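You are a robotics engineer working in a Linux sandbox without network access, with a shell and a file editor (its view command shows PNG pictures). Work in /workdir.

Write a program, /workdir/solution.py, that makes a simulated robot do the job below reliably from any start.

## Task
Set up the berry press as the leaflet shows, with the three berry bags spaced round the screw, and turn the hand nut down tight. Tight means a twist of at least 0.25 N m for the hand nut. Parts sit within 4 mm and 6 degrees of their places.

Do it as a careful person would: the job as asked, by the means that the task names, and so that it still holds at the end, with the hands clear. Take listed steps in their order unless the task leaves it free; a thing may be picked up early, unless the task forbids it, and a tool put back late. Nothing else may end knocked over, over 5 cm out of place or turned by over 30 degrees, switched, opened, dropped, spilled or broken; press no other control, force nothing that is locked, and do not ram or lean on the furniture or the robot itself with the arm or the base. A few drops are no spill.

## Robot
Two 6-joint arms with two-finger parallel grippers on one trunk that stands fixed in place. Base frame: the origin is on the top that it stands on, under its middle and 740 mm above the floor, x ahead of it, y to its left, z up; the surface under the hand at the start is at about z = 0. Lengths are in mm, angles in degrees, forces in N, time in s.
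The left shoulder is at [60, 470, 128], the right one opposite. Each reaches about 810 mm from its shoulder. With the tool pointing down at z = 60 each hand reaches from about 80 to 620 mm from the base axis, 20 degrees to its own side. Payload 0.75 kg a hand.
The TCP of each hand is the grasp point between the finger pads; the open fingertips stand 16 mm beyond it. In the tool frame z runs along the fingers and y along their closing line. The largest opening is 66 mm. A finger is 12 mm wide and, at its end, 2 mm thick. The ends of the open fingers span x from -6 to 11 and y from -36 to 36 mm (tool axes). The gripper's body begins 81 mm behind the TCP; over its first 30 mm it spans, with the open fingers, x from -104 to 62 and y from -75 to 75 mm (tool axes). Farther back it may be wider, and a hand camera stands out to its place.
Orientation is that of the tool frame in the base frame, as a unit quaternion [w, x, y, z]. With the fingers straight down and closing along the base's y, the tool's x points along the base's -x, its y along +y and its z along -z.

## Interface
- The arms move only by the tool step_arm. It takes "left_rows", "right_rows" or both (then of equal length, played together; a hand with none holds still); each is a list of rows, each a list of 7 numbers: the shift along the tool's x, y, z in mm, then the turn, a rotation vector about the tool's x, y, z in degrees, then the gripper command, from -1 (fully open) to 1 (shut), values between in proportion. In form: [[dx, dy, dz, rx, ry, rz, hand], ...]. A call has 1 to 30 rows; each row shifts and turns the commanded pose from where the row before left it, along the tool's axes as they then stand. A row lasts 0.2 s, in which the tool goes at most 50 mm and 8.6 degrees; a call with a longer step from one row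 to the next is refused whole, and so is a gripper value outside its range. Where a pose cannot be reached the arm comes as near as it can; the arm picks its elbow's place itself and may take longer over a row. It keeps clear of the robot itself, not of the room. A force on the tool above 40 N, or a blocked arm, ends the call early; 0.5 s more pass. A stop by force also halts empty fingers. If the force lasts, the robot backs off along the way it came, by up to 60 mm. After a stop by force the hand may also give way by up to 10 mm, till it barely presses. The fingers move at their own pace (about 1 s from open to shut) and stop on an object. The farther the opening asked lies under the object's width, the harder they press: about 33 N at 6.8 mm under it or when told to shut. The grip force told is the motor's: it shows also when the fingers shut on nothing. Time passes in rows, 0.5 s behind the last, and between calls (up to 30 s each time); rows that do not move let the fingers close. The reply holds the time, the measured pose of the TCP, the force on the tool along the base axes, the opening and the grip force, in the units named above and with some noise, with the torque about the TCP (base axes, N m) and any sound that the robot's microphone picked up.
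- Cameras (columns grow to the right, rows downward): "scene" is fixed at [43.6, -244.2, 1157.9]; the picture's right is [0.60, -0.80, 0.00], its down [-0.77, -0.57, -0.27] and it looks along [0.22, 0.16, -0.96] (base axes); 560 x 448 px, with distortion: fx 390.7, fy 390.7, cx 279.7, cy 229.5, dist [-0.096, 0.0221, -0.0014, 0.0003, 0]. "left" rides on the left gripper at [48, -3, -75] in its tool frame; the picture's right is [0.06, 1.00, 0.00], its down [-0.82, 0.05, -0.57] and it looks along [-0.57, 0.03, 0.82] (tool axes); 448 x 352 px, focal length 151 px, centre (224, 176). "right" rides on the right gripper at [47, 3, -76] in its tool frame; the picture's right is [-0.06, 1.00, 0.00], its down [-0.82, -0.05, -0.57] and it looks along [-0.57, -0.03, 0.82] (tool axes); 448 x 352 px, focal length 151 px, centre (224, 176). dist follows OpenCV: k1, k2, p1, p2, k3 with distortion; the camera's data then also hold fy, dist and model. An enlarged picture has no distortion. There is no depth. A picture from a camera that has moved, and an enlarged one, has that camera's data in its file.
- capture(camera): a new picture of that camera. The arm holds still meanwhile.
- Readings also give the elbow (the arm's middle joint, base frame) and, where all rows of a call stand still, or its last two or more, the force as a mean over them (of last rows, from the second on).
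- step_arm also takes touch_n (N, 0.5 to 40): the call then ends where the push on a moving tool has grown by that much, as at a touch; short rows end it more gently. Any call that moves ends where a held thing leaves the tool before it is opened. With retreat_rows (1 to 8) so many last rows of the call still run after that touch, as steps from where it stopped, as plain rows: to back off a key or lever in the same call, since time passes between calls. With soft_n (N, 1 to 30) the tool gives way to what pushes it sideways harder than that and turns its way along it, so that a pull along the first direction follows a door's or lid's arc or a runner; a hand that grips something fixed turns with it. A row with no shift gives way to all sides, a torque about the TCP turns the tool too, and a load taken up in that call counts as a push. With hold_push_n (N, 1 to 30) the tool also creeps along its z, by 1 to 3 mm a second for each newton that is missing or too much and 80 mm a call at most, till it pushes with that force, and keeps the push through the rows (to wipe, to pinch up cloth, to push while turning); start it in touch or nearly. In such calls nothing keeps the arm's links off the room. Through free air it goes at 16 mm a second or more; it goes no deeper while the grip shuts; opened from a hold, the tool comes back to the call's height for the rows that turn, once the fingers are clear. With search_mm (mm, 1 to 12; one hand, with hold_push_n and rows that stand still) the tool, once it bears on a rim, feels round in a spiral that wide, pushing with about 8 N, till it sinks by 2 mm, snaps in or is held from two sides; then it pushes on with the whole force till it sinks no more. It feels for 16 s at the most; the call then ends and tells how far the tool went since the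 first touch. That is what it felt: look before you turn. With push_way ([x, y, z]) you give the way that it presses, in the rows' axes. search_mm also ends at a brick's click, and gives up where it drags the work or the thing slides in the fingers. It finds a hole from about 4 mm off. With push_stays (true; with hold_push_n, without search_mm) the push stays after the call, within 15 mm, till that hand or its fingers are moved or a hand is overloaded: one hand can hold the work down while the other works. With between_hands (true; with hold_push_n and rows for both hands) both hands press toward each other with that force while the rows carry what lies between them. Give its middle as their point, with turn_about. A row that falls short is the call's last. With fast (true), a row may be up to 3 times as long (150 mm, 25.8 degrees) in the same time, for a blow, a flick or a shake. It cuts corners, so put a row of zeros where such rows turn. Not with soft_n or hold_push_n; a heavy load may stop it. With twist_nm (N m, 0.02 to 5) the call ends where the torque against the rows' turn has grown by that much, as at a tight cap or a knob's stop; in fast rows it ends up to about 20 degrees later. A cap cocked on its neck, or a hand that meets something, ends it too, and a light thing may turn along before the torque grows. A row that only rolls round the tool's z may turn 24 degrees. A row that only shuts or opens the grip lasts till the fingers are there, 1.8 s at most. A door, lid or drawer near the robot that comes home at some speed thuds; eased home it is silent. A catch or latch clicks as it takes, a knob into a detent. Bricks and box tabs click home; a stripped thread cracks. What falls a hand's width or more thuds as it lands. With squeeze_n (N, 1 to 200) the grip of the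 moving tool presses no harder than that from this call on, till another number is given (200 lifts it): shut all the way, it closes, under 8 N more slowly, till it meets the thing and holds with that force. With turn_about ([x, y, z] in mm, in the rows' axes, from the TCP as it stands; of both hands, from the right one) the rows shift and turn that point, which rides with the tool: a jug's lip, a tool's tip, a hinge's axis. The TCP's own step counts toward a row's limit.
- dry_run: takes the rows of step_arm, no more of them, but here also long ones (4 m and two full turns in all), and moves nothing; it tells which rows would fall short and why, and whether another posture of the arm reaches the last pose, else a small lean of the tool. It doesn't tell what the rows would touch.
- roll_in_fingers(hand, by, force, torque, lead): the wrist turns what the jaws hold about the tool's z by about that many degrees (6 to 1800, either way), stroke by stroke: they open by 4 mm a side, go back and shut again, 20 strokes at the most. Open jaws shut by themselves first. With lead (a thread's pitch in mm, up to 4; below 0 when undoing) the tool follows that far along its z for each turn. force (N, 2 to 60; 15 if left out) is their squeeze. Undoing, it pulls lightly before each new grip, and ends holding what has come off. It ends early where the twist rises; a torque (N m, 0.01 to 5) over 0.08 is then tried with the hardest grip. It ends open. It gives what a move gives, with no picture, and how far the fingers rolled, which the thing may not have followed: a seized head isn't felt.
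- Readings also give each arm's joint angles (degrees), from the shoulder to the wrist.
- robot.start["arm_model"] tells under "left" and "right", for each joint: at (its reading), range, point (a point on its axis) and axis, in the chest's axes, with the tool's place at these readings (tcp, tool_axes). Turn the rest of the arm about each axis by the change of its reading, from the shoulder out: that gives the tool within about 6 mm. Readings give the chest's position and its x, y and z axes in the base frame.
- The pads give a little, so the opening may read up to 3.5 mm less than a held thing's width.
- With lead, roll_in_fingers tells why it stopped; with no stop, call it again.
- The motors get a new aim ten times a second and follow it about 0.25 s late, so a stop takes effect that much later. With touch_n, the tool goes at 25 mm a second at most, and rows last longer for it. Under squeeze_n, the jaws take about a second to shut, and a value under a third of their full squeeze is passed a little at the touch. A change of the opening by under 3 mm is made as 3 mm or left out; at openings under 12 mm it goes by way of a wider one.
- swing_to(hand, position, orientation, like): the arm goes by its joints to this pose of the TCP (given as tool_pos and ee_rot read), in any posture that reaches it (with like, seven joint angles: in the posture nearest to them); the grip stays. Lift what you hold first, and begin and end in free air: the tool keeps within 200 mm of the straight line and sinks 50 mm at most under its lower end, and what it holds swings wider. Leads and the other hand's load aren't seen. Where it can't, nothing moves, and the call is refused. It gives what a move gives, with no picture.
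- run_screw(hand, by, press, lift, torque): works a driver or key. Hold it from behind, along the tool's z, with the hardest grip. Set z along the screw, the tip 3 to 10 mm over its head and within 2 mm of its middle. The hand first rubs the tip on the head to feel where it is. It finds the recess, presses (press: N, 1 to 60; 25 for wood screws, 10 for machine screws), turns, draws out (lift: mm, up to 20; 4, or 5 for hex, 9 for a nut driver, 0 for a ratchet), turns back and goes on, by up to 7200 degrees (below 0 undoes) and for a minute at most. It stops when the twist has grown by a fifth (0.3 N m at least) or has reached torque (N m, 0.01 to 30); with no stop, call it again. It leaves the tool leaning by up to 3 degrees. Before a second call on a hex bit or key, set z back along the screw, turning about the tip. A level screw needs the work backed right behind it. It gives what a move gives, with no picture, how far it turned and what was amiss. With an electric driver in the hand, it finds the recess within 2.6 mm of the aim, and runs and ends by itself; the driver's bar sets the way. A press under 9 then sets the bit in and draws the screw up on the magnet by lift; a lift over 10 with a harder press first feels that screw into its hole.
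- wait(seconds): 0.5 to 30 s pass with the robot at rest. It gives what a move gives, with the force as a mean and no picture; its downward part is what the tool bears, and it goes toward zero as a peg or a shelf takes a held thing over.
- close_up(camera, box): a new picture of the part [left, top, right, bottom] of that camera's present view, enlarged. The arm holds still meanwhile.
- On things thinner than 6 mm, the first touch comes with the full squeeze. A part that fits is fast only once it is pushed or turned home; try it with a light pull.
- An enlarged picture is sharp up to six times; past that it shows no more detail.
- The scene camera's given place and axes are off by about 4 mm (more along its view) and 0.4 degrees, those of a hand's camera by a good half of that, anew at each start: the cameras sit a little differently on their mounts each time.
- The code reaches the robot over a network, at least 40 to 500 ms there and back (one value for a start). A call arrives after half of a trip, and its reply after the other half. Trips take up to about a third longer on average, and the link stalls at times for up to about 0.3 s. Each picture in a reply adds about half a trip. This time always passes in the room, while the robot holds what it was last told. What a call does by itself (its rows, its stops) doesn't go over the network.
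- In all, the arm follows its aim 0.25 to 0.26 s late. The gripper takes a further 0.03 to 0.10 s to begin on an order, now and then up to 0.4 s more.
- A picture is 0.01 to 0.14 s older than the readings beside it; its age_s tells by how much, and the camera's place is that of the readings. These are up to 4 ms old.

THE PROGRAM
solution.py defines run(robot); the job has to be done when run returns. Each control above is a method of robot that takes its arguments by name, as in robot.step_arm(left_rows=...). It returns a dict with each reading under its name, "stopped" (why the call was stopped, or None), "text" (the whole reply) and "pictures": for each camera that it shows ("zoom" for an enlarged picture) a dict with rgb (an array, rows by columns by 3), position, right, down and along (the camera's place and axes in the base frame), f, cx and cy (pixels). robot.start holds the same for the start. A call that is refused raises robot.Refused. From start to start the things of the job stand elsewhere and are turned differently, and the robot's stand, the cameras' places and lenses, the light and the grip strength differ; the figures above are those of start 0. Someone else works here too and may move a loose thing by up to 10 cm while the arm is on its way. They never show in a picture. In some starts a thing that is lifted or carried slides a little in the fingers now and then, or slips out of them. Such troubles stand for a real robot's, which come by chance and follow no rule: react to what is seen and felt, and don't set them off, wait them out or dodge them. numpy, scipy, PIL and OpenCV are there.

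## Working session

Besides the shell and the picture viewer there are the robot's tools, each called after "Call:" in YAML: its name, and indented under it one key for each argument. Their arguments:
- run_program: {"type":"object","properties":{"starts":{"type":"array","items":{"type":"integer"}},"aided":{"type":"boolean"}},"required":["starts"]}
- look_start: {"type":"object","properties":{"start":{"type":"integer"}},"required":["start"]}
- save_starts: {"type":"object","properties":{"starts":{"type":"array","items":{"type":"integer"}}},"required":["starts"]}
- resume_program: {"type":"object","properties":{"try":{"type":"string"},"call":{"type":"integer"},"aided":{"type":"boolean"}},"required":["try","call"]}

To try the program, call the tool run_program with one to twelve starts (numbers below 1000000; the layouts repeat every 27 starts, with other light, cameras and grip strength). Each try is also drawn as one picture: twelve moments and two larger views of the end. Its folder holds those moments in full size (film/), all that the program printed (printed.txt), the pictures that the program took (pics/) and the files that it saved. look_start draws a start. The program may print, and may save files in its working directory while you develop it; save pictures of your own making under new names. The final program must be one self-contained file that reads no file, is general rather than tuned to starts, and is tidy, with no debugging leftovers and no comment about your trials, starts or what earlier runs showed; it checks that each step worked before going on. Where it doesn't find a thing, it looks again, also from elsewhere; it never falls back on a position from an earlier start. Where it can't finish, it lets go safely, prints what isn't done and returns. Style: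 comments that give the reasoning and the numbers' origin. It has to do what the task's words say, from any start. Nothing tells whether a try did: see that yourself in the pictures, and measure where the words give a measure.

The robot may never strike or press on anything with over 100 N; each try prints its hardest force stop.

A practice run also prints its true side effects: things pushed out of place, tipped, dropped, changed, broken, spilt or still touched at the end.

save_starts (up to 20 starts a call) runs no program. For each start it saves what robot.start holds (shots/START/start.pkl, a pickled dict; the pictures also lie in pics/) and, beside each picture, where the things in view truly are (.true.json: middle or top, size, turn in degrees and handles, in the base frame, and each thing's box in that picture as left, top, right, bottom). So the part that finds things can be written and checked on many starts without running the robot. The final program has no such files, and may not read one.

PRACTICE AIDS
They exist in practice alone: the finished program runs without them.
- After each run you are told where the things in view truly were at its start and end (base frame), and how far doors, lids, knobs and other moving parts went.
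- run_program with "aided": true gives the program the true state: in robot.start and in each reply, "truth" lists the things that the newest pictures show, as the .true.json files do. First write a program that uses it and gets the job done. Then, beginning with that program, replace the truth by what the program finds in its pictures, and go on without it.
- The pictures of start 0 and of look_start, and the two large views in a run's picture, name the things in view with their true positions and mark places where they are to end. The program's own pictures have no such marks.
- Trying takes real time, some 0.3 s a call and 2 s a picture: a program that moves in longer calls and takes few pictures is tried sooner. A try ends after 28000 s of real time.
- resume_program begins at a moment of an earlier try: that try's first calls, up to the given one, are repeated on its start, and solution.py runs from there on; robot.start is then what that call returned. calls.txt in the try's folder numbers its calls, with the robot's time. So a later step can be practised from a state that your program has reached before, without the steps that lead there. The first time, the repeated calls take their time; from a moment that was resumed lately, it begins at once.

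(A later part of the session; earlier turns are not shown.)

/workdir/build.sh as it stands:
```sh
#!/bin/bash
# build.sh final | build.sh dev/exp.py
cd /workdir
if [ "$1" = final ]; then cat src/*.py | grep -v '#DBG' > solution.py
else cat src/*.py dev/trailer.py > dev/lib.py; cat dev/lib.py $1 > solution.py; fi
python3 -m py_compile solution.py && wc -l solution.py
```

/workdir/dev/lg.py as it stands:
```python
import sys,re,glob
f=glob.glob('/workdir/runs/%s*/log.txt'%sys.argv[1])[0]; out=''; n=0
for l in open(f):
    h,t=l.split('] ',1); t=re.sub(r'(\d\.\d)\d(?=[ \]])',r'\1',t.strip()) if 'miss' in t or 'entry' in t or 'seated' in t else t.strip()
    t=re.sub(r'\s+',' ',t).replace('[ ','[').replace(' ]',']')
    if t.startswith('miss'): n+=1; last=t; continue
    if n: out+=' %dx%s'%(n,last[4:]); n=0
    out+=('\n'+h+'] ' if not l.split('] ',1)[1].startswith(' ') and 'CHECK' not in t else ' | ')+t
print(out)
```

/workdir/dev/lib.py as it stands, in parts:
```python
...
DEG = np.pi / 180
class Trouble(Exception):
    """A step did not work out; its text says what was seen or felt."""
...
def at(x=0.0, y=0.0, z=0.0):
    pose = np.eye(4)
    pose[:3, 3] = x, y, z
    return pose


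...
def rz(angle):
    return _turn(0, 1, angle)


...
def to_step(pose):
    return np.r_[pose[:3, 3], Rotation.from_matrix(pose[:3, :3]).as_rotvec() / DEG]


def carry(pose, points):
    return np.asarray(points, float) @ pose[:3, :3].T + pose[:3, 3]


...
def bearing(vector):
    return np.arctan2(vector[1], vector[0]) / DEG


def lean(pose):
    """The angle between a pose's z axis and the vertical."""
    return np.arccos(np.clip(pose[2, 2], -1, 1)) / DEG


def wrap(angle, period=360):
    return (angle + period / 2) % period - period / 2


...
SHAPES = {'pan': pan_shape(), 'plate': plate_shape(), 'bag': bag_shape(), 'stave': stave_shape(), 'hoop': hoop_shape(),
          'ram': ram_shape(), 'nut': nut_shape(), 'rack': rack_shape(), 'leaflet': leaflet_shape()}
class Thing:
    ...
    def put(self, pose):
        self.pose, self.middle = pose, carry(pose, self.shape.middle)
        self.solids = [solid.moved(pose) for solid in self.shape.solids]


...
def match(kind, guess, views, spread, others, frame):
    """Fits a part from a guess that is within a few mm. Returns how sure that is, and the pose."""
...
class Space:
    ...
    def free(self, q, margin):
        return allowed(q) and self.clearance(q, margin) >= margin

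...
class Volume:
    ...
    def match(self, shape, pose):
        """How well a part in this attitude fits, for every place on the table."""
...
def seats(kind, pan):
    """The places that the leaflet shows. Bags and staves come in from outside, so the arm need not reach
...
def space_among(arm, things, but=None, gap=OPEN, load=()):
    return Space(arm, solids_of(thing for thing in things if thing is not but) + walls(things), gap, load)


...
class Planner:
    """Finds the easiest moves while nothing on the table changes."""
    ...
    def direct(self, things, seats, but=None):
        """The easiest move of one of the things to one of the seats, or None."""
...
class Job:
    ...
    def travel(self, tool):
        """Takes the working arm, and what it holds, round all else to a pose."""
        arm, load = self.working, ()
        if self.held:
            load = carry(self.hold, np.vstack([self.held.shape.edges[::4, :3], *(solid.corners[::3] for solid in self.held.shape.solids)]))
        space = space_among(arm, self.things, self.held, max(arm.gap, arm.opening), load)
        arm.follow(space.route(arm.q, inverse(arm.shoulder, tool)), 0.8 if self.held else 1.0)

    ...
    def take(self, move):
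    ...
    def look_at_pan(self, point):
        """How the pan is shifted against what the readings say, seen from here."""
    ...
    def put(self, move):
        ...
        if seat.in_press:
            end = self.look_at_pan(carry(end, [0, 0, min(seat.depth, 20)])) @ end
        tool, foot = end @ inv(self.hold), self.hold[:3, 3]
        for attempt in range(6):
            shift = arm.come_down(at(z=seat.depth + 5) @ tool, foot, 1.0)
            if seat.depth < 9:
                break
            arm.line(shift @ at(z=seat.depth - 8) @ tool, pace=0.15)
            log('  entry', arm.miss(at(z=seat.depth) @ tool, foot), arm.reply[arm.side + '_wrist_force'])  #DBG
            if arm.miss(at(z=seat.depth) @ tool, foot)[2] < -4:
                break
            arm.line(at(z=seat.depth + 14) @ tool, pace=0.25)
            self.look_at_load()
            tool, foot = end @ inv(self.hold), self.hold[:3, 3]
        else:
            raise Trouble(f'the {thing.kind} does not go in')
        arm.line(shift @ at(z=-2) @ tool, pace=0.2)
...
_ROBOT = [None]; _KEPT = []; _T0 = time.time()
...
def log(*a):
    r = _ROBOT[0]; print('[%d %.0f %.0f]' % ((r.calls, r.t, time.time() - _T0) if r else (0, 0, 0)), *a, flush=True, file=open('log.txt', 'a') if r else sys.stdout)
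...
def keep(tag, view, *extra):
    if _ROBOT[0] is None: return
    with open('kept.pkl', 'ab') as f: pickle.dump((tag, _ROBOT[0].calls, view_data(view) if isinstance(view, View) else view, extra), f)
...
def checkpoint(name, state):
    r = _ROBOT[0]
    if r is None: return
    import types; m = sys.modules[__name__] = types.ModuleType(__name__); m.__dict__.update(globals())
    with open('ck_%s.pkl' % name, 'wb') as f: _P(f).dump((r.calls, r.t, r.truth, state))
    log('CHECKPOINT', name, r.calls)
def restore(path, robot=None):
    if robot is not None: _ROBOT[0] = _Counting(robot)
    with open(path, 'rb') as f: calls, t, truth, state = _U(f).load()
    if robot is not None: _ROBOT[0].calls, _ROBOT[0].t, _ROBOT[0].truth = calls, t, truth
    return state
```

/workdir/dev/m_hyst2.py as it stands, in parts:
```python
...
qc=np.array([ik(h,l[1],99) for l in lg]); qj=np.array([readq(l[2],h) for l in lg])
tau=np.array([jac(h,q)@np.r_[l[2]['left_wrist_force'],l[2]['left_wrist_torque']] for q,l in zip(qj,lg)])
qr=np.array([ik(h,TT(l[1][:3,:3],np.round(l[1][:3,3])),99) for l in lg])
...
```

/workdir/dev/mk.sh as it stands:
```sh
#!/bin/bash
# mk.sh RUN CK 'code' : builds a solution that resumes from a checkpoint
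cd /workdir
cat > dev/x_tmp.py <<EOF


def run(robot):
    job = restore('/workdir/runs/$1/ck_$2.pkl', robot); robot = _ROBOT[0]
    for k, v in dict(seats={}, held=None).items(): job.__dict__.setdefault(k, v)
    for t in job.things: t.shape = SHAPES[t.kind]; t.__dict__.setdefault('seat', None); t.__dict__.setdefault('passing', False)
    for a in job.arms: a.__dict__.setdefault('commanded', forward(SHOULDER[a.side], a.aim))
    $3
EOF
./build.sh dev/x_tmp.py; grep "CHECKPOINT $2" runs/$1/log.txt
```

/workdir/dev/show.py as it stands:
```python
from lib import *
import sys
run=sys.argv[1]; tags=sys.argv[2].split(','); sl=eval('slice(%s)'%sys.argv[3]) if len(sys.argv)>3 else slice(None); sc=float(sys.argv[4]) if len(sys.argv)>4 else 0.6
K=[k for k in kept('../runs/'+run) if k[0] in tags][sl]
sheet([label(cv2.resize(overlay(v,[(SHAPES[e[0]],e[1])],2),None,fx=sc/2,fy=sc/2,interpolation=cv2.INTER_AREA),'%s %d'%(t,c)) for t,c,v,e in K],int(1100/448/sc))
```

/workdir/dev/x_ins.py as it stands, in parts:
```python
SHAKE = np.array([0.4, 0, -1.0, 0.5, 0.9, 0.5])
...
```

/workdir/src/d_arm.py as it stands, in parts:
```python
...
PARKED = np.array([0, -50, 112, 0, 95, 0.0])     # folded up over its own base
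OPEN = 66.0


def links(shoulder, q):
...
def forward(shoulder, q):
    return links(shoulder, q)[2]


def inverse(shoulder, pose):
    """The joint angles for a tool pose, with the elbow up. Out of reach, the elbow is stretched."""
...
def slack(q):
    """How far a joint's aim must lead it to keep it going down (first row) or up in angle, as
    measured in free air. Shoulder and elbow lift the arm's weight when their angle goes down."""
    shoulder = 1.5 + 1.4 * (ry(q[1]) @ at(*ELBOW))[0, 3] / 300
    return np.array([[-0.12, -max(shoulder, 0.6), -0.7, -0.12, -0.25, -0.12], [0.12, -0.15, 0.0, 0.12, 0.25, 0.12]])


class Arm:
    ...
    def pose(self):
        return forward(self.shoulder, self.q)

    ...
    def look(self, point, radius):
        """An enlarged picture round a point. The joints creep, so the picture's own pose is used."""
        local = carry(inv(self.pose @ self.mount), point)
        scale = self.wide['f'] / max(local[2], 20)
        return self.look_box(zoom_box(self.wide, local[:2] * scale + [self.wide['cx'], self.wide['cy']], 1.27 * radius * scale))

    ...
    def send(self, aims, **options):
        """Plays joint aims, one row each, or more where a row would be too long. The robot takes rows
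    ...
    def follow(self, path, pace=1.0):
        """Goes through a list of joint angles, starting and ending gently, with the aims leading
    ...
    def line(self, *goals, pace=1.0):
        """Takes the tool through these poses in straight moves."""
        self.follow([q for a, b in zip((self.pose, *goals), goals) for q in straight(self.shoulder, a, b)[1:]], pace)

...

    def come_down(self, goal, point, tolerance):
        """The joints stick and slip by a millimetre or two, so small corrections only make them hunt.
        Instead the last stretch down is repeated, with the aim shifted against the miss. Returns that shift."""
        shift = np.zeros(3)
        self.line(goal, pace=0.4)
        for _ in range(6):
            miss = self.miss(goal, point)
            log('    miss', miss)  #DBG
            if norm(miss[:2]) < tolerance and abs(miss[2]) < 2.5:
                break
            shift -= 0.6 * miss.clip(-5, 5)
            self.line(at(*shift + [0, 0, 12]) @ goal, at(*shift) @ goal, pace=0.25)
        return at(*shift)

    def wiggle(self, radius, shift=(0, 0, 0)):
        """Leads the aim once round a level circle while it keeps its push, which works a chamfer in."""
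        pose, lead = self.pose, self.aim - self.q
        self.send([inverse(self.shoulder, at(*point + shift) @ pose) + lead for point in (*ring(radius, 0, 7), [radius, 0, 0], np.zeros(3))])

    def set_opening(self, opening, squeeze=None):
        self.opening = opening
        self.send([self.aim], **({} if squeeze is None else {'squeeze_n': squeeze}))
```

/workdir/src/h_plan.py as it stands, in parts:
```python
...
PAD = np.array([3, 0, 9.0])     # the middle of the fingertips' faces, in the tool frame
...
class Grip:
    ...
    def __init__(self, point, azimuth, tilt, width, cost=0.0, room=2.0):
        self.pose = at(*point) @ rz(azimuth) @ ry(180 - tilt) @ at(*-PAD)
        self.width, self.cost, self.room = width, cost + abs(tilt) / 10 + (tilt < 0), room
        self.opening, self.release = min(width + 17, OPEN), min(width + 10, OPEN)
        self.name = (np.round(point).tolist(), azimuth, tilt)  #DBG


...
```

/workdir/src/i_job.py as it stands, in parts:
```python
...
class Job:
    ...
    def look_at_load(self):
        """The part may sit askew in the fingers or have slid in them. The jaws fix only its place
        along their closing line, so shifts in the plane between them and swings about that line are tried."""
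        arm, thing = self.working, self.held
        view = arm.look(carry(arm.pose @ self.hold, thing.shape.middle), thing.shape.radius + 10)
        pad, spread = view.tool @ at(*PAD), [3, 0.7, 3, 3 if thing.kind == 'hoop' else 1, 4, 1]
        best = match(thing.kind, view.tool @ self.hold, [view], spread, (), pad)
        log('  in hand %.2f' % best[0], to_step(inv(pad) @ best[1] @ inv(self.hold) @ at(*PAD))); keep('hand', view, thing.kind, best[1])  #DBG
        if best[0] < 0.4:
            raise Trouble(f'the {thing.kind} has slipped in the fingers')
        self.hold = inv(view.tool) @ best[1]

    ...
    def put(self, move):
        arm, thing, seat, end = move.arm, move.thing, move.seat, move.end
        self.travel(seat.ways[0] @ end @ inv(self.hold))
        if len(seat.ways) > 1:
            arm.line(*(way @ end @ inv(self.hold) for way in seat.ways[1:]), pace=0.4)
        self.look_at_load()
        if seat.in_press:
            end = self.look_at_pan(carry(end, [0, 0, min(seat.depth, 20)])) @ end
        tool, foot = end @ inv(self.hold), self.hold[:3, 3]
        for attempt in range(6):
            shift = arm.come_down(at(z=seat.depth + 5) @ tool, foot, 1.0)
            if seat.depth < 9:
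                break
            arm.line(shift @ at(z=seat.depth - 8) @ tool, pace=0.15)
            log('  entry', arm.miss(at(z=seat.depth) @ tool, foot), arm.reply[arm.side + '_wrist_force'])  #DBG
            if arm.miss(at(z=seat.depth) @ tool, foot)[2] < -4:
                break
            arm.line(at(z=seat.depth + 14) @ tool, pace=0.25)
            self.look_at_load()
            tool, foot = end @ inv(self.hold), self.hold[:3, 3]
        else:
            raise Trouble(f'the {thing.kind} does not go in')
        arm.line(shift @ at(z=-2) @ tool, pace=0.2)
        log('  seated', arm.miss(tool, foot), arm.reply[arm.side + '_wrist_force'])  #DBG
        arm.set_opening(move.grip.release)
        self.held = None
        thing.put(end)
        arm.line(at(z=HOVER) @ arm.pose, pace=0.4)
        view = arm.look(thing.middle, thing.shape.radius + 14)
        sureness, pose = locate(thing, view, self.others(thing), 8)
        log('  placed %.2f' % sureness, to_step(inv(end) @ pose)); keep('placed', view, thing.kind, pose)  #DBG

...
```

```bash
cd /workdir; cat runs/034_start1/log.txt | sed 's/  */ /g; s/^\[[0-9 ]*\] //; s/\[ /[/g'
```

```text
located 0.94 [-0.47 -0.62 -0.64 0.07 -0.08 -0.04]
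miss [0.66 -0.01 0.52]
gap 12.8 25.0 [0.56 0.07 -0.57]
in hand 0.87 [0.66 -0.06 -0.27 -0.3 0.34 -0.29]
pan 0.76 46 [0.14 0.73 -0.22 0.02 0.05 0.03]
TRY A [-0.1 -0.8] z14 [0.7 -0.4] z13 [-0. 1.1] z14 [-0.7 -0.4] z15 [-1.1 2.1] z18 [1.4 -1.3] -> [0.3 0.5 -6.6]
in hand 0.87 [-0.1 -0.06 0.13 0. 0.07 0.09]
TRY B [0.4 -1.2] z14 [-0.7 -0.4] z14 [0.4 0.9] z16 [-0.3 -0.6] z15 [1.3 -0.4] z14 [-1.4 1.1] -> [-0.1 1.4 -7.6]
in hand 0.85 [-0.01 -0.03 0.06 0.07 -0.19 0.15]
TRY C [0. -0.3] z13 [1.1 -1. ] z11 [-0.7 -0.4] z11 [-1.2 1.5] z16 [1.3 -1.2] z14 [0.3 -0.2] -> [-0. 1. -8.2]
in hand 0.88 [0.03 -0. -0.25 -0.03 -0.28 0.01]
TRY A [-1. -0.8] z13 [1.3 0.6] z13 [-0.1 0. ] -> [-0.7 1.4 -10.7]
in hand 0.85 [-0.03 0. 0.11 -0.06 0.03 0.08]
TRY B [-0.2 -0.1] z12 [-1.2 0.9] z17 [0.3 -0.9] z16 [-0.1 -0.9] z14 [0.1 0.3] -> [-0.7 1.9 -8.6]
in hand 0.84 [0.01 -0.02 0.03 -0.06 -0.58 -0.01]
TRY C [-0.2 -0.6] z13 [-0.9 1.1] z16 [1.2 0.2] z15 [-0.7 -0.8] z17 [0.7 0.8] z17 [-0.4 -0.7] -> [-0.4 -0.1 -8.9]
in hand 0.82 [-0.03 0.01 -0.06 -0.07 0.07 0.1 ]
TRY A [-0.3 -0.6] z12 [0.7 0.3] z13 [-0.2 0.8] z14 [-0.8 0.8] z16 [0.3 -1. ] z17 [0.1 -1.1] -> [-0.3 1.2 -9.8]
in hand 0.85 [0.05 -0.01 -0.12 -0.06 -0.5 -0.07]
TRY B [-0.3 -0.6] z14 [0.3 -0.1] -> [0.2 1.1 -7.7]
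in hand 0.85 [0.09 0.01 -0.21 -0.12 -0.58 0.14]
TRY C [-0.4 -0.6] z13 [-0.5 1.2] z15 [0.6 -1.1] z15 [-0.4 -0. ] -> [-0.6 1.6 -9.6]
in hand 0.92 [0.09 -0.01 -0.16 -0.11 -0.63 0.05]
TRY A [-0.7 -0. ] z15 [0.4 -0.8] z13 [-0.3 -0.4] -> [-0.7 1.7 -8.4]
in hand 0.91 [0.03 0.03 -0.09 -0.07 -0.47 -0.2 ]
TRY B [-0.1 -1.6] z13 [0.4 0.9] z14 [-1. -0.1] z16 [0.2 -1.2] z16 [1. 1.3] z14 [-1.4 1.1] -> [-0.3 1.6 -7.8]
in hand 0.90 [-0.08 -0.02 0.24 -0.01 -0.39 0.13]
TRY C [-1.1 -0.4] z12 [-0.7 -0.8] z12 [1.2 0.1] z12 [1.1 0.7] z11 [-0.7 0. ] z14 [0.4 -1.6] -> [-0.5 0.6 -8.4]
in hand 0.92 [-0.06 -0. 0.11 0. -0.16 0.09]
TRY A [-0.1 -1. ] z13 [-0.4 0.5] z15 [-0.8 0.3] z17 [0.3 0.3] -> [-0.6 1.5 -11.2]
in hand 0.87 [0. 0. 0.08 -0.05 -0.72 0.1 ]
TRY B [-0.5 -0.2] z12 [1. -0.4] z12 [-0.5 -0.6] z13 [-0.2 0.4] -> [-0.5 1.3 -8.1]
in hand 0.89 [0.1 0.01 -0.25 0.13 -0.8 -0.15]
TRY C [-0.5 -0.2] z13 [0.4 0.3] -> [-0.6 2. -8.9]
in hand 0.87 [-0.11 0.02 0.31 -0.14 -0.54 0.07]
TRY A [-0.3 -1.5] z12 [-0.4 0.8] z15 [0.2 0.8] z17 [0.3 -0.3] -> [-0.4 1.3 -9.6]
in hand 0.88 [0.05 -0.01 -0.09 0.18 0.09 -0.08]
TRY B [-0.1 -1.2] z13 [0.8 -0.7] z12 [0.2 -0.9] z10 [-1.3 0.9] z14 [-1. 0.9] z19 [1. -0.5] -> [0.7 -1.6 0.1] shake [1.9 -2.7 -0.2]
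in hand 0.91 [-0.06 0.06 0.04 0.38 0.03 -0.25]
TRY C [-0.2 -0.8] z14 [0.1 -0.6] z13 [-0. -0.3] -> [-0.8 1.8 -8.9]
```

```bash
cd /workdir
python3 - <<'EOF'
s=open('src/d_arm.py').read()
a=s.index("    def come_down("); b=s.index("    def set_opening(")
s=s[:a]+'''    def come_down(self, goal, point, tolerance):
        """The joints stick and slip by a millimetre or two, so small corrections only make them hunt.
        Instead the last stretch down is repeated, with the aim shifted against the miss."""
        shift = np.zeros(3)
        self.line(goal, pace=0.4)
        for _ in range(5):
            miss = self.miss(goal, point)
            log('    miss', miss)  #DBG
            if norm(miss[:2]) < tolerance and abs(miss[2]) < 2.5:
                break
            shift -= 0.6 * miss.clip(-5, 5)
            self.line(at(*shift + [0, 0, 12]) @ goal, at(*shift) @ goal, pace=0.25)

    def dip(self, goal, point, depth):
        """Takes a point down through the place where the goal has it, to within a millimetre. A dying
        shake settles the other joints till the shoulder's arc leads there; then the shoulder alone moves."""
        mouth, shift = carry(goal, point), np.zeros(3)
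        down = np.array([0, 1, 0, 0, 0, 0]) / norm((mouth - self.shoulder[:3, 3])[:2]) / DEG      # by 1 mm
        self.follow([inverse(self.shoulder, goal) - 8 * down], 0.25)
        for count in range(8):
            q = inverse(self.shoulder, at(*shift) @ goal)
            centre = q + slack(q).mean(0) - self.offset
            centre[1] = self.q[1] + slack(q)[:, 1].mean() - self.offset[1] if count == 0 else self.aim[1]
            self.send([centre + SHAKE * share for share in (1, -0.85, 0.7, -0.55, 0.4, -0.25, 0.1, 0)])
            height = self.miss(goal, point)[2]
            ahead = (carry(forward(self.shoulder, self.q + height * down), point) - mouth)[:2]
            log('    miss', np.r_[ahead, height])  #DBG
            if norm(ahead) < 0.6 + 0.07 * count:
                break
            shift[:2] -= ahead / (count + 2)
        centre[1] = self.q[1] + slack(q)[1, 1] - self.offset[1]
        self.send([centre + down * way for way in np.linspace(0, height + depth, 5)])

'''+s[b:]
s=s.replace("OPEN = 66.0\n","OPEN = 66.0\nSHAKE = np.array([0.4, 0, -1.0, 0.5, 0.9, 0.5])     # just breaks each joint loose; elbow and wrist cancel\n")
open('src/d_arm.py','w').write(s)
s=open('src/i_job.py').read()
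a=s.index("        for attempt in range(6):"); b=s.index("        log('  seated'")
s=s[:a]+'''        for attempt in range(8 if seat.depth else 0):
            arm.dip(at(z=seat.depth) @ tool, foot, 8)
            log('  entry', arm.miss(at(z=seat.depth) @ tool, foot))  #DBG
            if arm.miss(at(z=seat.depth) @ tool, foot)[2] < -4:
                break
            arm.line(at(z=seat.depth + 16) @ tool, pace=0.25)
            self.look_at_load()
            tool, foot = end @ inv(self.hold), self.hold[:3, 3]
        else:
            if seat.depth:
                raise Trouble(f'the {thing.kind} does not go in')
            arm.come_down(at(z=6) @ tool, foot, 1.5)
        arm.line(at(z=-2) @ tool, pace=0.2)
'''+s[b:]
s=s.replace("spread = view.tool @ at(*PAD), [3, 0.7, 3, 3 if thing.kind == 'hoop' else 1, 4, 1]","spread = view.tool @ at(*PAD), [3, 0.7, 3, 3 if thing.kind == 'hoop' else 1, 1 if thing.kind == 'bag' else 4, 1]")
open('src/i_job.py','w').write(s)
s=open('src/h_plan.py').read()
s=s.replace("min(width + 10, OPEN)","np.clip(width + 10, 13, OPEN)")
open('src/h_plan.py','w').write(s)
EOF
dev/mk.sh 026_start1 07 "[a.synchronise() for a in job.arms]; [job.fit_parts(k) for k in ('stave','hoop','ram')]"
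```

```text
1547 solution.py
[319 432 227] CHECKPOINT 07 319
```

Call:
resume_program:
  try: "026_start1"
  call: 319
  aided: true

```text
start 1: the program ran to its end; ended at 740 s after 196 calls; force stops 0; side effects: none; picture: runs/035_start1/film.png
truly, at the start (base frame, mm): press pan middle [339.0, 1.0, 85.0], turned -90.0 degrees; drain plate middle [453.0, -380.0, 10.0], turned -4.0 degrees; berry bag middle [462.0, 475.0, 25.0], turned 123.0 degrees; berry bag middle [258.0, 254.0, 25.0], turned -110.0 degrees; berry bag middle [73.0, 215.0, 25.0], turned -111.0 degrees; stave middle [376.0, 441.0, 54.0], turned 160.0 degrees; stave middle [168.0, 190.0, 54.0], turned -101.0 degrees; stave middle [489.0, 361.0, 54.0], turned -84.0 degrees; stave middle [166.0, 142.0, 54.0], turned -2.0 degrees; stave middle [140.0, 84.0, 54.0], turned -53.0 degrees; stave middle [239.0, 472.0, 54.0], turned -155.0 degrees; stave middle [136.0, 257.0, 54.0], turned 125.0 degrees; stave middle [469.0, 270.0, 54.0], turned 30.0 degrees; stave middle [249.0, 182.0, 54.0], turned 44.0 degrees; stave middle [69.0, 161.0, 54.0], turned -74.0 degrees; hoop middle [187.0, -246.0, 8.0], turned -137.0 degrees
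truly, at the end (base frame, mm): press pan middle [339.0, 1.0, 85.0], turned -90.0 degrees; drain plate middle [349.0, 1.0, 56.0], turned 10.0 degrees; berry bag middle [367.0, 31.0, 74.0], turned 4.0 degrees; berry bag middle [313.0, 0.0, 74.0], turned -49.0 degrees; berry bag middle [368.0, -31.0, 74.0], turned -65.0 degrees; stave middle [296.0, -39.0, 84.0], turned 37.0 degrees; stave middle [370.0, 65.0, 84.0], turned -107.0 degrees; stave middle [329.0, -62.0, 84.0], turned -108.0 degrees; stave middle [404.0, -38.0, 84.0], turned -36.0 degrees; stave middle [370.0, -62.0, 84.0], turned -72.0 degrees; stave middle [295.0, 40.0, 84.0], turned -36.0 degrees; stave middle [329.0, 65.0, 84.0], turned -72.0 degrees; stave middle [416.0, 1.0, 84.0], turned 0.0 degrees; stave middle [283.0, 0.0, 84.0], turned 0.0 degrees; stave middle [403.0, 41.0, 84.0], turned 36.0 degrees; hoop middle [350.0, 0.0, 128.0], turned 88.0 degrees
```

```bash
cd /workdir; python3 dev/lg.py 035
```

```text
[321 434 1] MOVE stave [469. 273. 56.] left ([0, 0, 79], 90, 30) 5 3.7 False | located 0.92 [-0.64 -0.64 -0.35 0.07 -0.07 -0.03] 1x [0.4 0.4 0.3] | gap 12.8 24.7 [1.18 0.55 -0.27] | in hand 0.86 [0.89 -0.07 0.48 -0.03 0.28 -0.24] | pan 0.76 46 [0.22 0.44 -0.07 -0. 0.03 0.03] 1x [0.2 0.2 5.9] | entry [-0.7 2.0 -10.3] | seated [-0.2 0.9 -0.2] [9.7, -9.5, 2.9] | placed 0.92 [0.36 -0.67 1.26 -0.06 0. -0.47] | CHECKPOINT 08 338
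[338 458 28] MOVE stave [250. 182. 55.] left ([0, 0, 79], 90, 0) 0 3.3 False | located 0.91 [0.23 -1.03 0.94 0.03 -0.37 -1.67] 1x [1.0 -0.8 1.0] | gap 13.0 24.7 [0.9 -0.95 -0.03] | in hand 0.90 [1.54 -0.08 0.57 -0.51 0.17 -0.08] | pan 0.77 57 [-0. 0.13 -0.03 0.13 -0.1 -0.08] 1x [0.5 -0.0 7.6] | entry [0.1 1.7 -9.8] | seated [0.8 0.6 0.5] [6.3, -13.1, 5.2] | placed 0.93 [-0.27 -0.26 2.25 0.09 -0.14 -0.18] | CHECKPOINT 09 355
[355 481 51] MOVE stave [169. 190. 55.] left ([0, 0, 79], 90, 0) 7 3.3 False | located 0.92 [-0.46 -0.57 0.94 0.01 -0.17 0.12] 1x [0.0 -1.5 1.6] | gap 13.0 24.8 [-0.1 -1.65 0.39] | in hand 0.92 [0.89 -0.08 0.5 -0.7 0.3 -0.13] | pan 0.75 52 [-0.22 0.45 -0.6 -0.05 0.1 0.09] 1x [0.0 0.3 7.8] | entry [-0.0 0.1 -8.2] | seated [-0.2 -0.4 1.4] [8.0, -11.5, 4.8] | placed 0.92 [1. 0.14 2.38 0.05 -0.1 -0.41] | CHECKPOINT 10 372
[372 504 76] MOVE stave [70. 160. 55.] left ([0, 0, 79], 90, 10) 6 2.9 False | located 0.91 [-0.01 -0.4 0.35 0.04 0.04 -0.32] 1x [0.2 -1.7 1.] | gap 13.0 24.7 [0.33 -1.29 -0.81] | in hand 0.86 [0.84 -0.08 -1.21 0.67 0.74 -0.17] | pan 0.64 34 [-0.22 0.3 0.01 -0.01 -0.04 -0.01] 1x [0.1 0.1 4.9] | entry [0.2 -0.0 -0.2] | in hand 0.81 [0.28 -0.04 -0.14 0.02 0.67 -0.02] 2x [0.0 0.1 6.6] | entry [0.1 0.5 -0.4] | in hand 0.81 [0.03 -0.04 -0.03 -0.05 -0.07 0.1] 6x [0.6 -0.2 9.9] | entry [0.8 -1.1 -0.3] | in hand 0.81 [0.21 -0.12 -0.06 0.25 0.66 0.15] 2x [-0.0 0.2 6.3] | entry [0.2 0.2 -0.5] | in hand 0.82 [-0.37 0.08 -0.06 -0.32 -1.13 -0.05] 1x [0.2 -0.4 9.4] | entry [-0.3 0.1 -0.3] | in hand 0.80 [-0.32 0.09 0. -0.24 -0.69 -0.08] 3x [0.1 0.4 4.1] | entry [-0.9 1.9 -11.3] | seated [-0.4 0.6 0.2] [8.7, -10.1, 4.1] | placed 0.95 [0.42 -0.65 1.73 0.05 -0.09 -0.13] | CHECKPOINT 11 423
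[423 585 165] MOVE stave [376. 443. 55.] left ([0, 0, 79], 90, 10) 1 1.8 False | located 0.93 [-0.49 -0.43 0.81 -0.02 -0.13 -1.39] 1x [1.1 -0.8 1.0] | gap 13.0 25.2 [1.12 0.15 0.39] | in hand 0.83 [0.77 -0.16 1.52 -0.24 0.35 -0.05] | pan 0.68 42 [0.19 0.04 -0.43 0.06 -0.01 0.] 2x [0.1 -0.2 5.0] | entry [-0.5 1.4 -8.6] | seated [-0.3 0.5 0.3] [6.9, -13.0, 4.5] | placed 0.91 [0.03 -0.47 1.59 0.06 -0.16 -0.11] | CHECKPOINT 12 442
[442 618 199] MOVE stave [238. 473. 56.] left ([0, 0, 79], 90, 0) 9 0.6 False | located 0.92 [0.46 -0.54 0.05 0.14 -0.18 -0.38] 1x [1.2 0.0 1.3] | gap 13.0 24.4 [1.21 0.08 0.89] | in hand 0.88 [1.08 -0.03 1.18 0.21 0.44 -0.32] | pan 0.71 33 [-0.31 0.38 -0.59 -0.1 0. 0.] 2x [0.1 -0.5 6.3] | entry [-0.8 -0.0 -7.7] | seated [0.0 -1.0 0.5] [5.5, -11.8, 2.8] | placed 0.88 [0.07 -0.78 1.81 0.05 0.07 -0.25] | CHECKPOINT 13 460
[460 647 230] MOVE stave [137. 258. 55.] left ([0, 0, 79], 90, 0) 8 0.8 False | located 0.89 [-0.18 -0.34 0.64 -0.02 -0.04 0.19] 1x [0.9 -1.1 1.7] | gap 13.0 25.6 [1.09 -1.25 1.33] | in hand 0.87 [1.05 -0.06 0.87 0.12 0.14 -0.28] | pan 0.59 32 [-0.79 -0.33 0.39 0.09 -0.05 -0.02] 3x [-0.3 -0.0 9.1] | entry [-1.0 0.9 -9.3] | seated [-0.4 -0.3 0.7] [6.9, -9.4, 3.5] | placed 0.88 [0.15 -0.11 1.99 0.03 -0.03 -0.12] | CHECKPOINT 14 479
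[479 681 268] MOVE hoop [192. -246. 8.] right ([23.0, -70.0, 12.0], 18, 0) 0 10.8 False | located 0.57 [-0.06 1.31 -0.02 -0.04 0.05 -0.01] 1x [1.5 0.3 1.9] | gap 3.2 24.4 [1.22 0.9 1.06] | in hand 0.50 [-1.53 -0.09 0.8 0.79 -0.45 0.22] | pan 0.51 68 [-0.11 0.27 0.14 0.09 -0.01 -0.] 1x [-0. 0.0 1.8] | entry [-0.3 -0.1 -11.5] | seated [0.0 -0.0 0.2] [7.0, 13.1, 3.7] | placed 0.70 [1.84 0.92 0.05 0.08 -0.05 -0.12] | CHECKPOINT 15 497
[497 711 302] MOVE ram [483. -198. 28.] right ([0, 0, 46], 0, 20) 0 2.0 False | located 0.91 [-0.34 1.09 -0.85 -0.04 -0.06 -0.02] 1x [1.1 -1.5 0.5] | gap 37.2 25.4 [0.96 -0.67 0.06] | in hand 0.93 [-0.82 -0.87 -0.53 -0.11 -0.53 0.04] | pan 0.00 0 [0. 0. 0. 0. 0. -0.] 3x [-0.3 0.0 3.1] | entry [-0.0 0.1 -10.8] | seated [-0.0 0.0 0.9] [8.6, 13.5, 4.2] | placed 0.92 [-1. -0.03 0.4 0.01 -0.06 0.01] | CHECKPOINT 16 515
```

```bash
cd /workdir/dev; python3 show.py 035_start1 locate,hand,pan,placed 'None' 0.1 >/dev/null; python3 show.py 035_start1 locate,hand,pan,placed -8,None 0.8; ls ../runs/035_start1/film
```

```text
00_432s.png
01_456s.png
02_481s.png
03_511s.png
04_538s.png
05_567s.png
06_567s.png
07_603s.png
08_635s.png
09_669s.png
10_705s.png
11_740s.png
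```

View /workdir/m1.png

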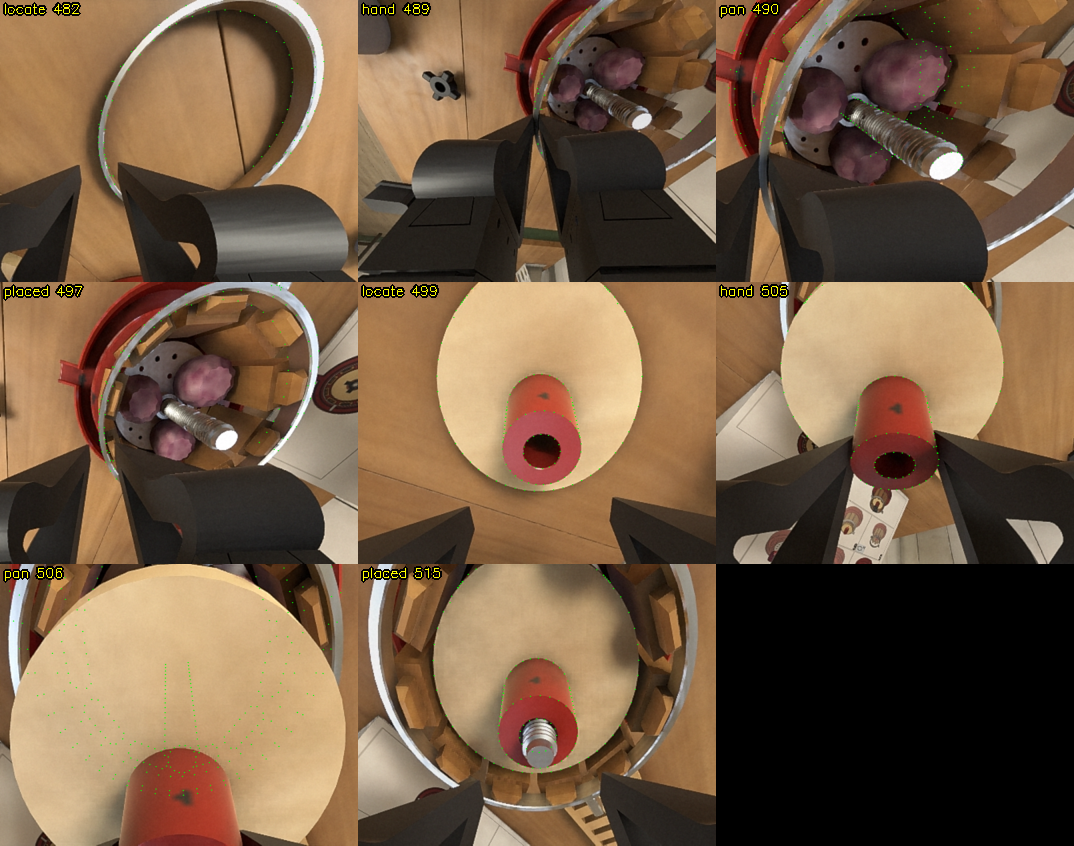

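```bash
cd /workdir; sed -i 's/self.follow(\[inverse(self.shoulder, goal) - 8 \* down\], 0.25)/self.follow([inverse(self.shoulder, goal) - 11 * down], 0.25)/' src/d_arm.py
cat > dev/x_nut.py <<'EOF'


def run(robot):
    job = restore('/workdir/runs/035_start1/ck_16.pkl', robot); robot = _ROBOT[0]
    for t in job.things: t.shape = SHAPES[t.kind]
    nut = [t for t in job.loose if t.kind == 'nut'][0]; seat = seats('nut', job.pan.pose)[0]
    move = Planner(job.arms, job.things).direct([nut], [seat]); arm = move.arm
    log('MOVE', arm.side, move.grip.name, to_step(move.end), nut.middle)
    job.take(move)
    S = at(*job.pan.pose[:2, 3])
    space = space_among(arm, job.things, nut)
    ok = [a for a in range(-180, 180, 15) if space.free(inverse(arm.shoulder, S @ rz(a) @ at(z=195) @ move.grip.pose), 5)]
    log('ok', [(a, round(inverse(arm.shoulder, S @ rz(a) @ at(z=170) @ move.grip.pose)[5])) for a in ok])
    mid = bearing(S[:3, 3] - arm.shoulder[:3, 3]); a0 = mid + 45
    job.travel(S @ rz(a0) @ at(z=195) @ inv(job.hold)); job.look_at_load()
    end = job.look_at_pan(carry(S, [0, 0, 160])) @ S; S = end
    foot = job.hold[:3, 3]
    def state(a):
        p = inv(S) @ arm.pose @ job.hold
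        return np.r_[p[:3, 3], wrap(bearing(p[:, 0]) - a), lean(p), arm.gap, arm.reply[arm.side + '_wrist_torque'][2], arm.reply[arm.side + '_wrist_force'][2]]
    arm.dip(S @ rz(a0) @ at(z=170) @ inv(job.hold), foot, 6)
    log('on', state(a0))
    z = state(a0)[2]
    for stroke in range(26):
        out = []
        for k in range(1, 4):
            arm.line(*[S @ rz(a0 - 30 * (k - 1) - d) @ at(z=z - 2 - 3 * (30 * (k - 1) + d) / 360) @ inv(job.hold) for d in (10, 20, 30)], pace=0.8)
            st = state(a0 - 30 * k); out.append(st)
            if st[3] > 4 or abs(st[6]) > 1.0: break
        log('stroke', stroke, *out)
        if st[3] > 4 or abs(st[6]) > 1.0: break
        z = st[2]
        arm.set_opening(OPEN)
        arm.line(*[S @ rz(a0 - 90 + d) @ at(z=z) @ inv(job.hold) for d in range(10, 91, 10)])
        if stroke % 3 == 0:
            nut.put(S @ rz(a0) @ at(z=z)); view = arm.look(nut.middle, 50)
            s, p = match('nut', nut.pose, [view], [1, 1, 3, 1, 1, 5], [], at(*nut.middle)); log('  seen %.2f' % s, to_step(inv(S @ rz(a0)) @ p)); keep('nut', view, 'nut', p)
            z = p[2, 3]
        arm.set_opening(0)
        if stroke == 15: checkpoint('n15', (job, S, a0, z))
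    arm.set_opening(OPEN); arm.line(at(z=50) @ arm.pose, pace=0.4)
    view = arm.look(nut.middle, 60); keep('nut', view, 'nut', S @ rz(a0 - 30 * k + st[3]) @ at(z=z))
EOF
./build.sh dev/x_nut.py
```

```text
1581 solution.py
```

Call:
resume_program:
  try: "035_start1"
  call: 515
  aided: true

```text
start 1: the program ran to its end; ended at 1089 s after 181 calls; force stops 0; side effects: none; picture: runs/036_start1/film.png
truly, at the start (base frame, mm): press pan middle [339.0, 1.0, 85.0], turned -90.0 degrees; drain plate middle [453.0, -380.0, 10.0], turned -4.0 degrees; berry bag middle [462.0, 475.0, 25.0], turned 123.0 degrees; berry bag middle [258.0, 254.0, 25.0], turned -110.0 degrees; berry bag middle [73.0, 215.0, 25.0], turned -111.0 degrees; stave middle [376.0, 441.0, 54.0], turned 160.0 degrees; stave middle [168.0, 190.0, 54.0], turned -101.0 degrees; stave middle [489.0, 361.0, 54.0], turned -84.0 degrees; stave middle [166.0, 142.0, 54.0], turned -2.0 degrees; stave middle [140.0, 84.0, 54.0], turned -53.0 degrees; stave middle [239.0, 472.0, 54.0], turned -155.0 degrees; stave middle [136.0, 257.0, 54.0], turned 125.0 degrees; stave middle [469.0, 270.0, 54.0], turned 30.0 degrees; stave middle [249.0, 182.0, 54.0], turned 44.0 degrees; stave middle [69.0, 161.0, 54.0], turned -74.0 degrees; hoop middle [187.0, -246.0, 8.0], turned -137.0 degrees
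truly, at the end (base frame, mm): press pan middle [339.0, 1.0, 85.0], turned -90.0 degrees; drain plate middle [349.0, 0.0, 56.0], turned 10.0 degrees; berry bag middle [371.0, 28.0, 74.0], turned -5.0 degrees; berry bag middle [313.0, 1.0, 74.0], turned -52.0 degrees; berry bag middle [368.0, -35.0, 74.0], turned -72.0 degrees; stave middle [296.0, -39.0, 84.0], turned 36.0 degrees; stave middle [370.0, 64.0, 84.0], turned -108.0 degrees; stave middle [329.0, -62.0, 84.0], turned -108.0 degrees; stave middle [404.0, -37.0, 84.0], turned -36.0 degrees; stave middle [371.0, -64.0, 84.0], turned -72.0 degrees; stave middle [295.0, 40.0, 84.0], turned -36.0 degrees; stave middle [329.0, 64.0, 84.0], turned -72.0 degrees; stave middle [416.0, 1.0, 84.0], turned 0.0 degrees; stave middle [283.0, 0.0, 84.0], turned 0.0 degrees; stave middle [403.0, 41.0, 84.0], turned 36.0 degrees; hoop middle [350.0, -1.0, 128.0], turned 88.0 degrees
```

```bash
cd /workdir; cat runs/036_start1/log.txt | sed 's/  */ /g; s/\[ /[/g'; cd dev; python3 show.py 036_start1 locate,hand,pan,nut None 0.6
```

```text
[515 740 301] MOVE left ([0, 0, 16], 0, 21) [351.63 3.2 170. 0. 0. -59.2 ] [125.8 -65.42 12.52]
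[518 749 309] located 0.87 [-0.75 -0.18 -0.48 0.11 0.02 0.32]
[520 752 311] miss [0.2 -0.96 -1.09]
[521 754 312] gap 57.6 25.0 [0.09 -1.32 -1.4 ]
[522 756 315] ok [(-120, 67), (-105, 53), (-90, 37), (-75, 20), (-60, 2), (-45, -16), (-30, -34), (-15, -50), (0, -64), (15, -77)]
[524 760 320] in hand 0.90 [1. -0.07 -1.45 -0.12 0.16 -0.12]
[525 760 320] pan 0.00 0 [0. 0. 0. 0. 0. -0.]
[527 764 324] miss [-0.55 0.23 4.27]
[528 766 326] on [0.68 0.24 167.81 0.18 0.05 57.4 0.05 5.3 ]
[531 772 340] stroke 0 [0.39 0.13 168.02 0.26 0.3 57.4 0.04 1.8 ] [-0.28 1.17 166.75 0.27 0.15 57.6 0.1 -1.1 ] [0.23 1.18 166.56 0.44 0.18 57.6 0.11 -1.8 ]
[534 776 345] seen 0.93 [-0.28 0.18 166.63 0.01 0.01 -0.54]
[538 784 369] stroke 1 [-0.3 0.63 163.1 0.02 0.46 57.6 0.08 1.8 ] [-0.03 0.75 162.87 0.08 0.34 57.6 0.09 0.3 ] [0.18 0.87 162.61 -0.01 0.38 57.6 0.14 0.3 ]
[544 796 399] stroke 2 [-0.49 1. 159.39 -0.13 0.38 57.6 0.06 4.2 ] [-0.19 1.19 159.06 -0.11 0.25 57.6 0.07 0.3 ] [0.24 1.26 158.83 -0.25 0.47 57.6 0.13 0.1 ]
[550 808 427] stroke 3 [-0.47 0.77 155.11 -0.13 0.58 57.4 0.1 2.5 ] [-0.1 1.19 154.77 0.14 0.32 57.4 0.07 -0.2 ] [0.26 1.33 154.54 -0.14 0.48 57.4 0.12 0.1 ]
[553 812 432] seen 0.40 [-0.49 0.06 154.53 -0.37 -1.56 -0.57]
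[557 820 459] stroke 4 [-0.35 1.04 150.78 -0.05 0.42 55.4 0.07 3.2 ] [-0.14 1.13 150.56 -0.09 0.16 55.4 0.09 0. ] [0.32 1.11 150.3 -0.2 0.04 55.4 0.13 0.4 ]
[563 832 489] stroke 5 [-0.78 0.93 146.8 0.07 0.4 54.4 0.08 4. ] [-0.26 1.26 146.29 -0.17 0.49 54.4 0.06 0.7 ] [0.36 1.21 146.12 0.23 0.19 54.4 0.11 0.7 ]
[569 844 517] stroke 6 [-0.74 1.15 142.49 -0.2 0.49 54. 0.08 3.5 ] [-0.2 1.54 142.39 -0.19 0.49 54. 0.08 0.5 ] [0.4 1.58 142.14 -0.13 0.29 54. 0.15 0.9 ]
[572 848 522] seen 0.37 [-0.52 0.63 143.14 0.53 0.41 -0.97]
[576 856 545] stroke 7 [-0.24 0.55 138.58 -0.08 0.33 52.8 0.05 3.7 ] [-0.33 1.09 138.01 -0.04 0.65 52.8 0.07 -0.1 ] [-0.09 0.93 137.74 -0. 0.21 52.8 0.09 -0.1 ]
[582 868 573] stroke 8 [-0.33 0.8 133.97 -0.13 0.36 52.2 0.08 2.7 ] [-0.02 0.67 133.47 -0.09 0.27 52.2 0.09 0.8 ] [0.3 0.6 133.22 0.07 0.07 52.2 0.12 0.8 ]
[588 880 601] stroke 9 [-0.01 0.3 129.36 -0.02 0.11 51.4 0.05 2.2 ] [-0.03 0.49 129.06 -0.01 0.15 51.4 0.06 -1.4 ] [0.06 0.63 128.84 -0.18 0.11 51.4 0.14 0.5 ]
[591 884 605] seen 0.38 [-3.42 0.78 132.47 -0.08 -0.4 -4.09]
[595 892 628] stroke 10 [-0.56 0.77 125.49 -0.11 0.57 50.8 0.05 0. ] [-0.26 1.54 125.03 -0.33 0.9 50.8 0.08 -0.9 ] [0.08 1.67 124.82 -0.11 0.84 50.8 0.12 -2.1 ]
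[601 904 653] stroke 11 [-1.32 1.62 121.1 0.23 0.73 50. 0.04 1.9 ] [-0.85 1.87 120.91 -0. 0.75 50. 0.08 0.9 ] [0.12 1.65 120.29 -0.08 0.45 50. 0.11 0.5 ]
[607 916 678] stroke 12 [0.02 0.58 116.77 0.06 0.22 49.2 0.06 1.9 ] [0.11 0.3 116.53 -0.21 0.11 49.2 0.04 0.5 ] [0.11 0.42 116.25 0.26 0.01 49.2 0.1 0. ]
[610 920 683] seen 0.27 [-2.19 -0.08 118.02 -0.28 -0.42 -0.95]
[614 928 703] stroke 13 [-0.82 1.19 112.69 -0.01 0.57 48.8 0.06 1.4 ] [-0.35 1.64 112.39 -0.17 0.52 48.6 0.04 0.1 ] [0.13 1.56 112.19 0.22 0.36 48.6 0.09 -1.6 ]
[620 940 730] stroke 14 [-0.4 1.02 108.79 0.2 0.45 47.8 0.03 1.4 ] [0.02 0.82 108.55 -0.07 0.06 47.8 0.06 -0.5 ] [0.24 1.15 108.47 0.32 0.17 47.8 0.24 0.3 ]
[626 953 776] stroke 15 [0.13 0.11 108.56 0.54 0.09 48. 0.2 3.6 ] [0.15 -0.05 108.32 0.6 0.31 48. 0.15 1.4 ] [0.03 0.32 108.35 0.4 0.1 48. 0.25 1.1 ]
[629 958 794] seen 0.30 [-2.42 -0.96 111.86 0.62 -1.17 1.44]
[630 960 799] CHECKPOINT n15 630
[633 966 824] stroke 16 [-0.88 1.04 108.41 0.58 0.49 48. 0.18 2. ] [-0.56 1.85 108.5 0.08 0.56 48.2 0.18 -0.4 ] [0.31 1.97 108.3 0.27 0.44 48.2 0.2 -1.7 ]
[639 979 873] stroke 17 [-0.17 0.7 108.16 0.53 0.09 48.2 0.19 4.7 ] [-0.05 1.19 108.47 0.69 0.2 48.2 0.19 1. ] [0.37 1.06 108.46 0.51 0.12 48.2 0.2 1.5 ]
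[645 991 924] stroke 18 [0.07 0.1 108.43 0.24 0.47 48.2 0.2 3.2 ] [0.05 0.96 108.36 0.11 0.15 48.2 0.15 2.1 ] [0.37 0.95 108.36 0.42 0.13 48.2 0.19 1.1 ]
[648 996 940] seen 0.34 [-3.18 -0.46 112.12 0.56 -1.71 0.2 ]
[652 1004 972] stroke 19 [-0.14 0.31 108.47 0.44 0.19 48.2 0.23 1.4 ] [-0.14 1.03 108.2 0.2 0.47 48.4 0.1 -0.7 ] [0.14 0.95 108.18 0.32 0.17 48.4 0.24 -1.5 ]
[658 1016 1025] stroke 20 [0.48 -0.22 108.56 0.65 0.21 48.4 0.21 3.1 ] [0.31 -0.3 108.13 0.37 0.27 48.4 0.17 1.6 ] [0.1 -0.05 108.16 0.26 0.16 48.4 0.19 0.2 ]
[664 1029 1081] stroke 21 [0.18 -0.02 108.46 0.65 0.21 48.4 0.15 3.6 ] [0.41 -0.13 108.51 0.78 0.5 48.4 0.22 0.7 ] [0.28 0.46 108.46 0.51 0.12 48.6 0.19 0.5 ]
[667 1033 1101] seen 0.30 [-1.76 -1.14 111.11 0.65 -1.22 1.51]
[671 1042 1138] stroke 22 [-0.18 0.44 108.67 0.29 0.28 48.6 0.1 1.3 ] [-0.09 0.98 108.39 0.27 0.37 48.8 0.07 -1.3 ] [0.24 0.72 108.35 0.24 0.11 48.8 0.2 -1.5 ]
[677 1054 1186] stroke 23 [-0.12 0.37 108.36 0.65 0.21 48.8 0.15 3.5 ] [0.08 0.54 108.34 0.2 0.18 48.8 0.18 1.9 ] [0.27 0.76 108.36 0.51 0.12 48.8 0.21 2.1 ]
[683 1066 1235] stroke 24 [0.3 -0.04 108.25 0.13 0.06 48.8 0.28 4.3 ] [0.53 -0.05 108.33 0.63 0.37 48.8 0.18 1.4 ] [0.41 0.33 108.25 0.65 0.07 48.8 0.4 1.3 ]
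[686 1071 1257] seen 0.32 [-2.02 -0.99 110.99 0.53 -1.42 -0.47]
[690 1080 1297] stroke 25 [0.25 -0.3 108.34 1.68 0.55 49.2 0.54 1. ] [-2.18 -0.24 108.29 -0.58 0.48 43.2 0.23 0. ] [0.48 0.46 108.27 1.05 0.23 36.4 0.38 0. ]
```

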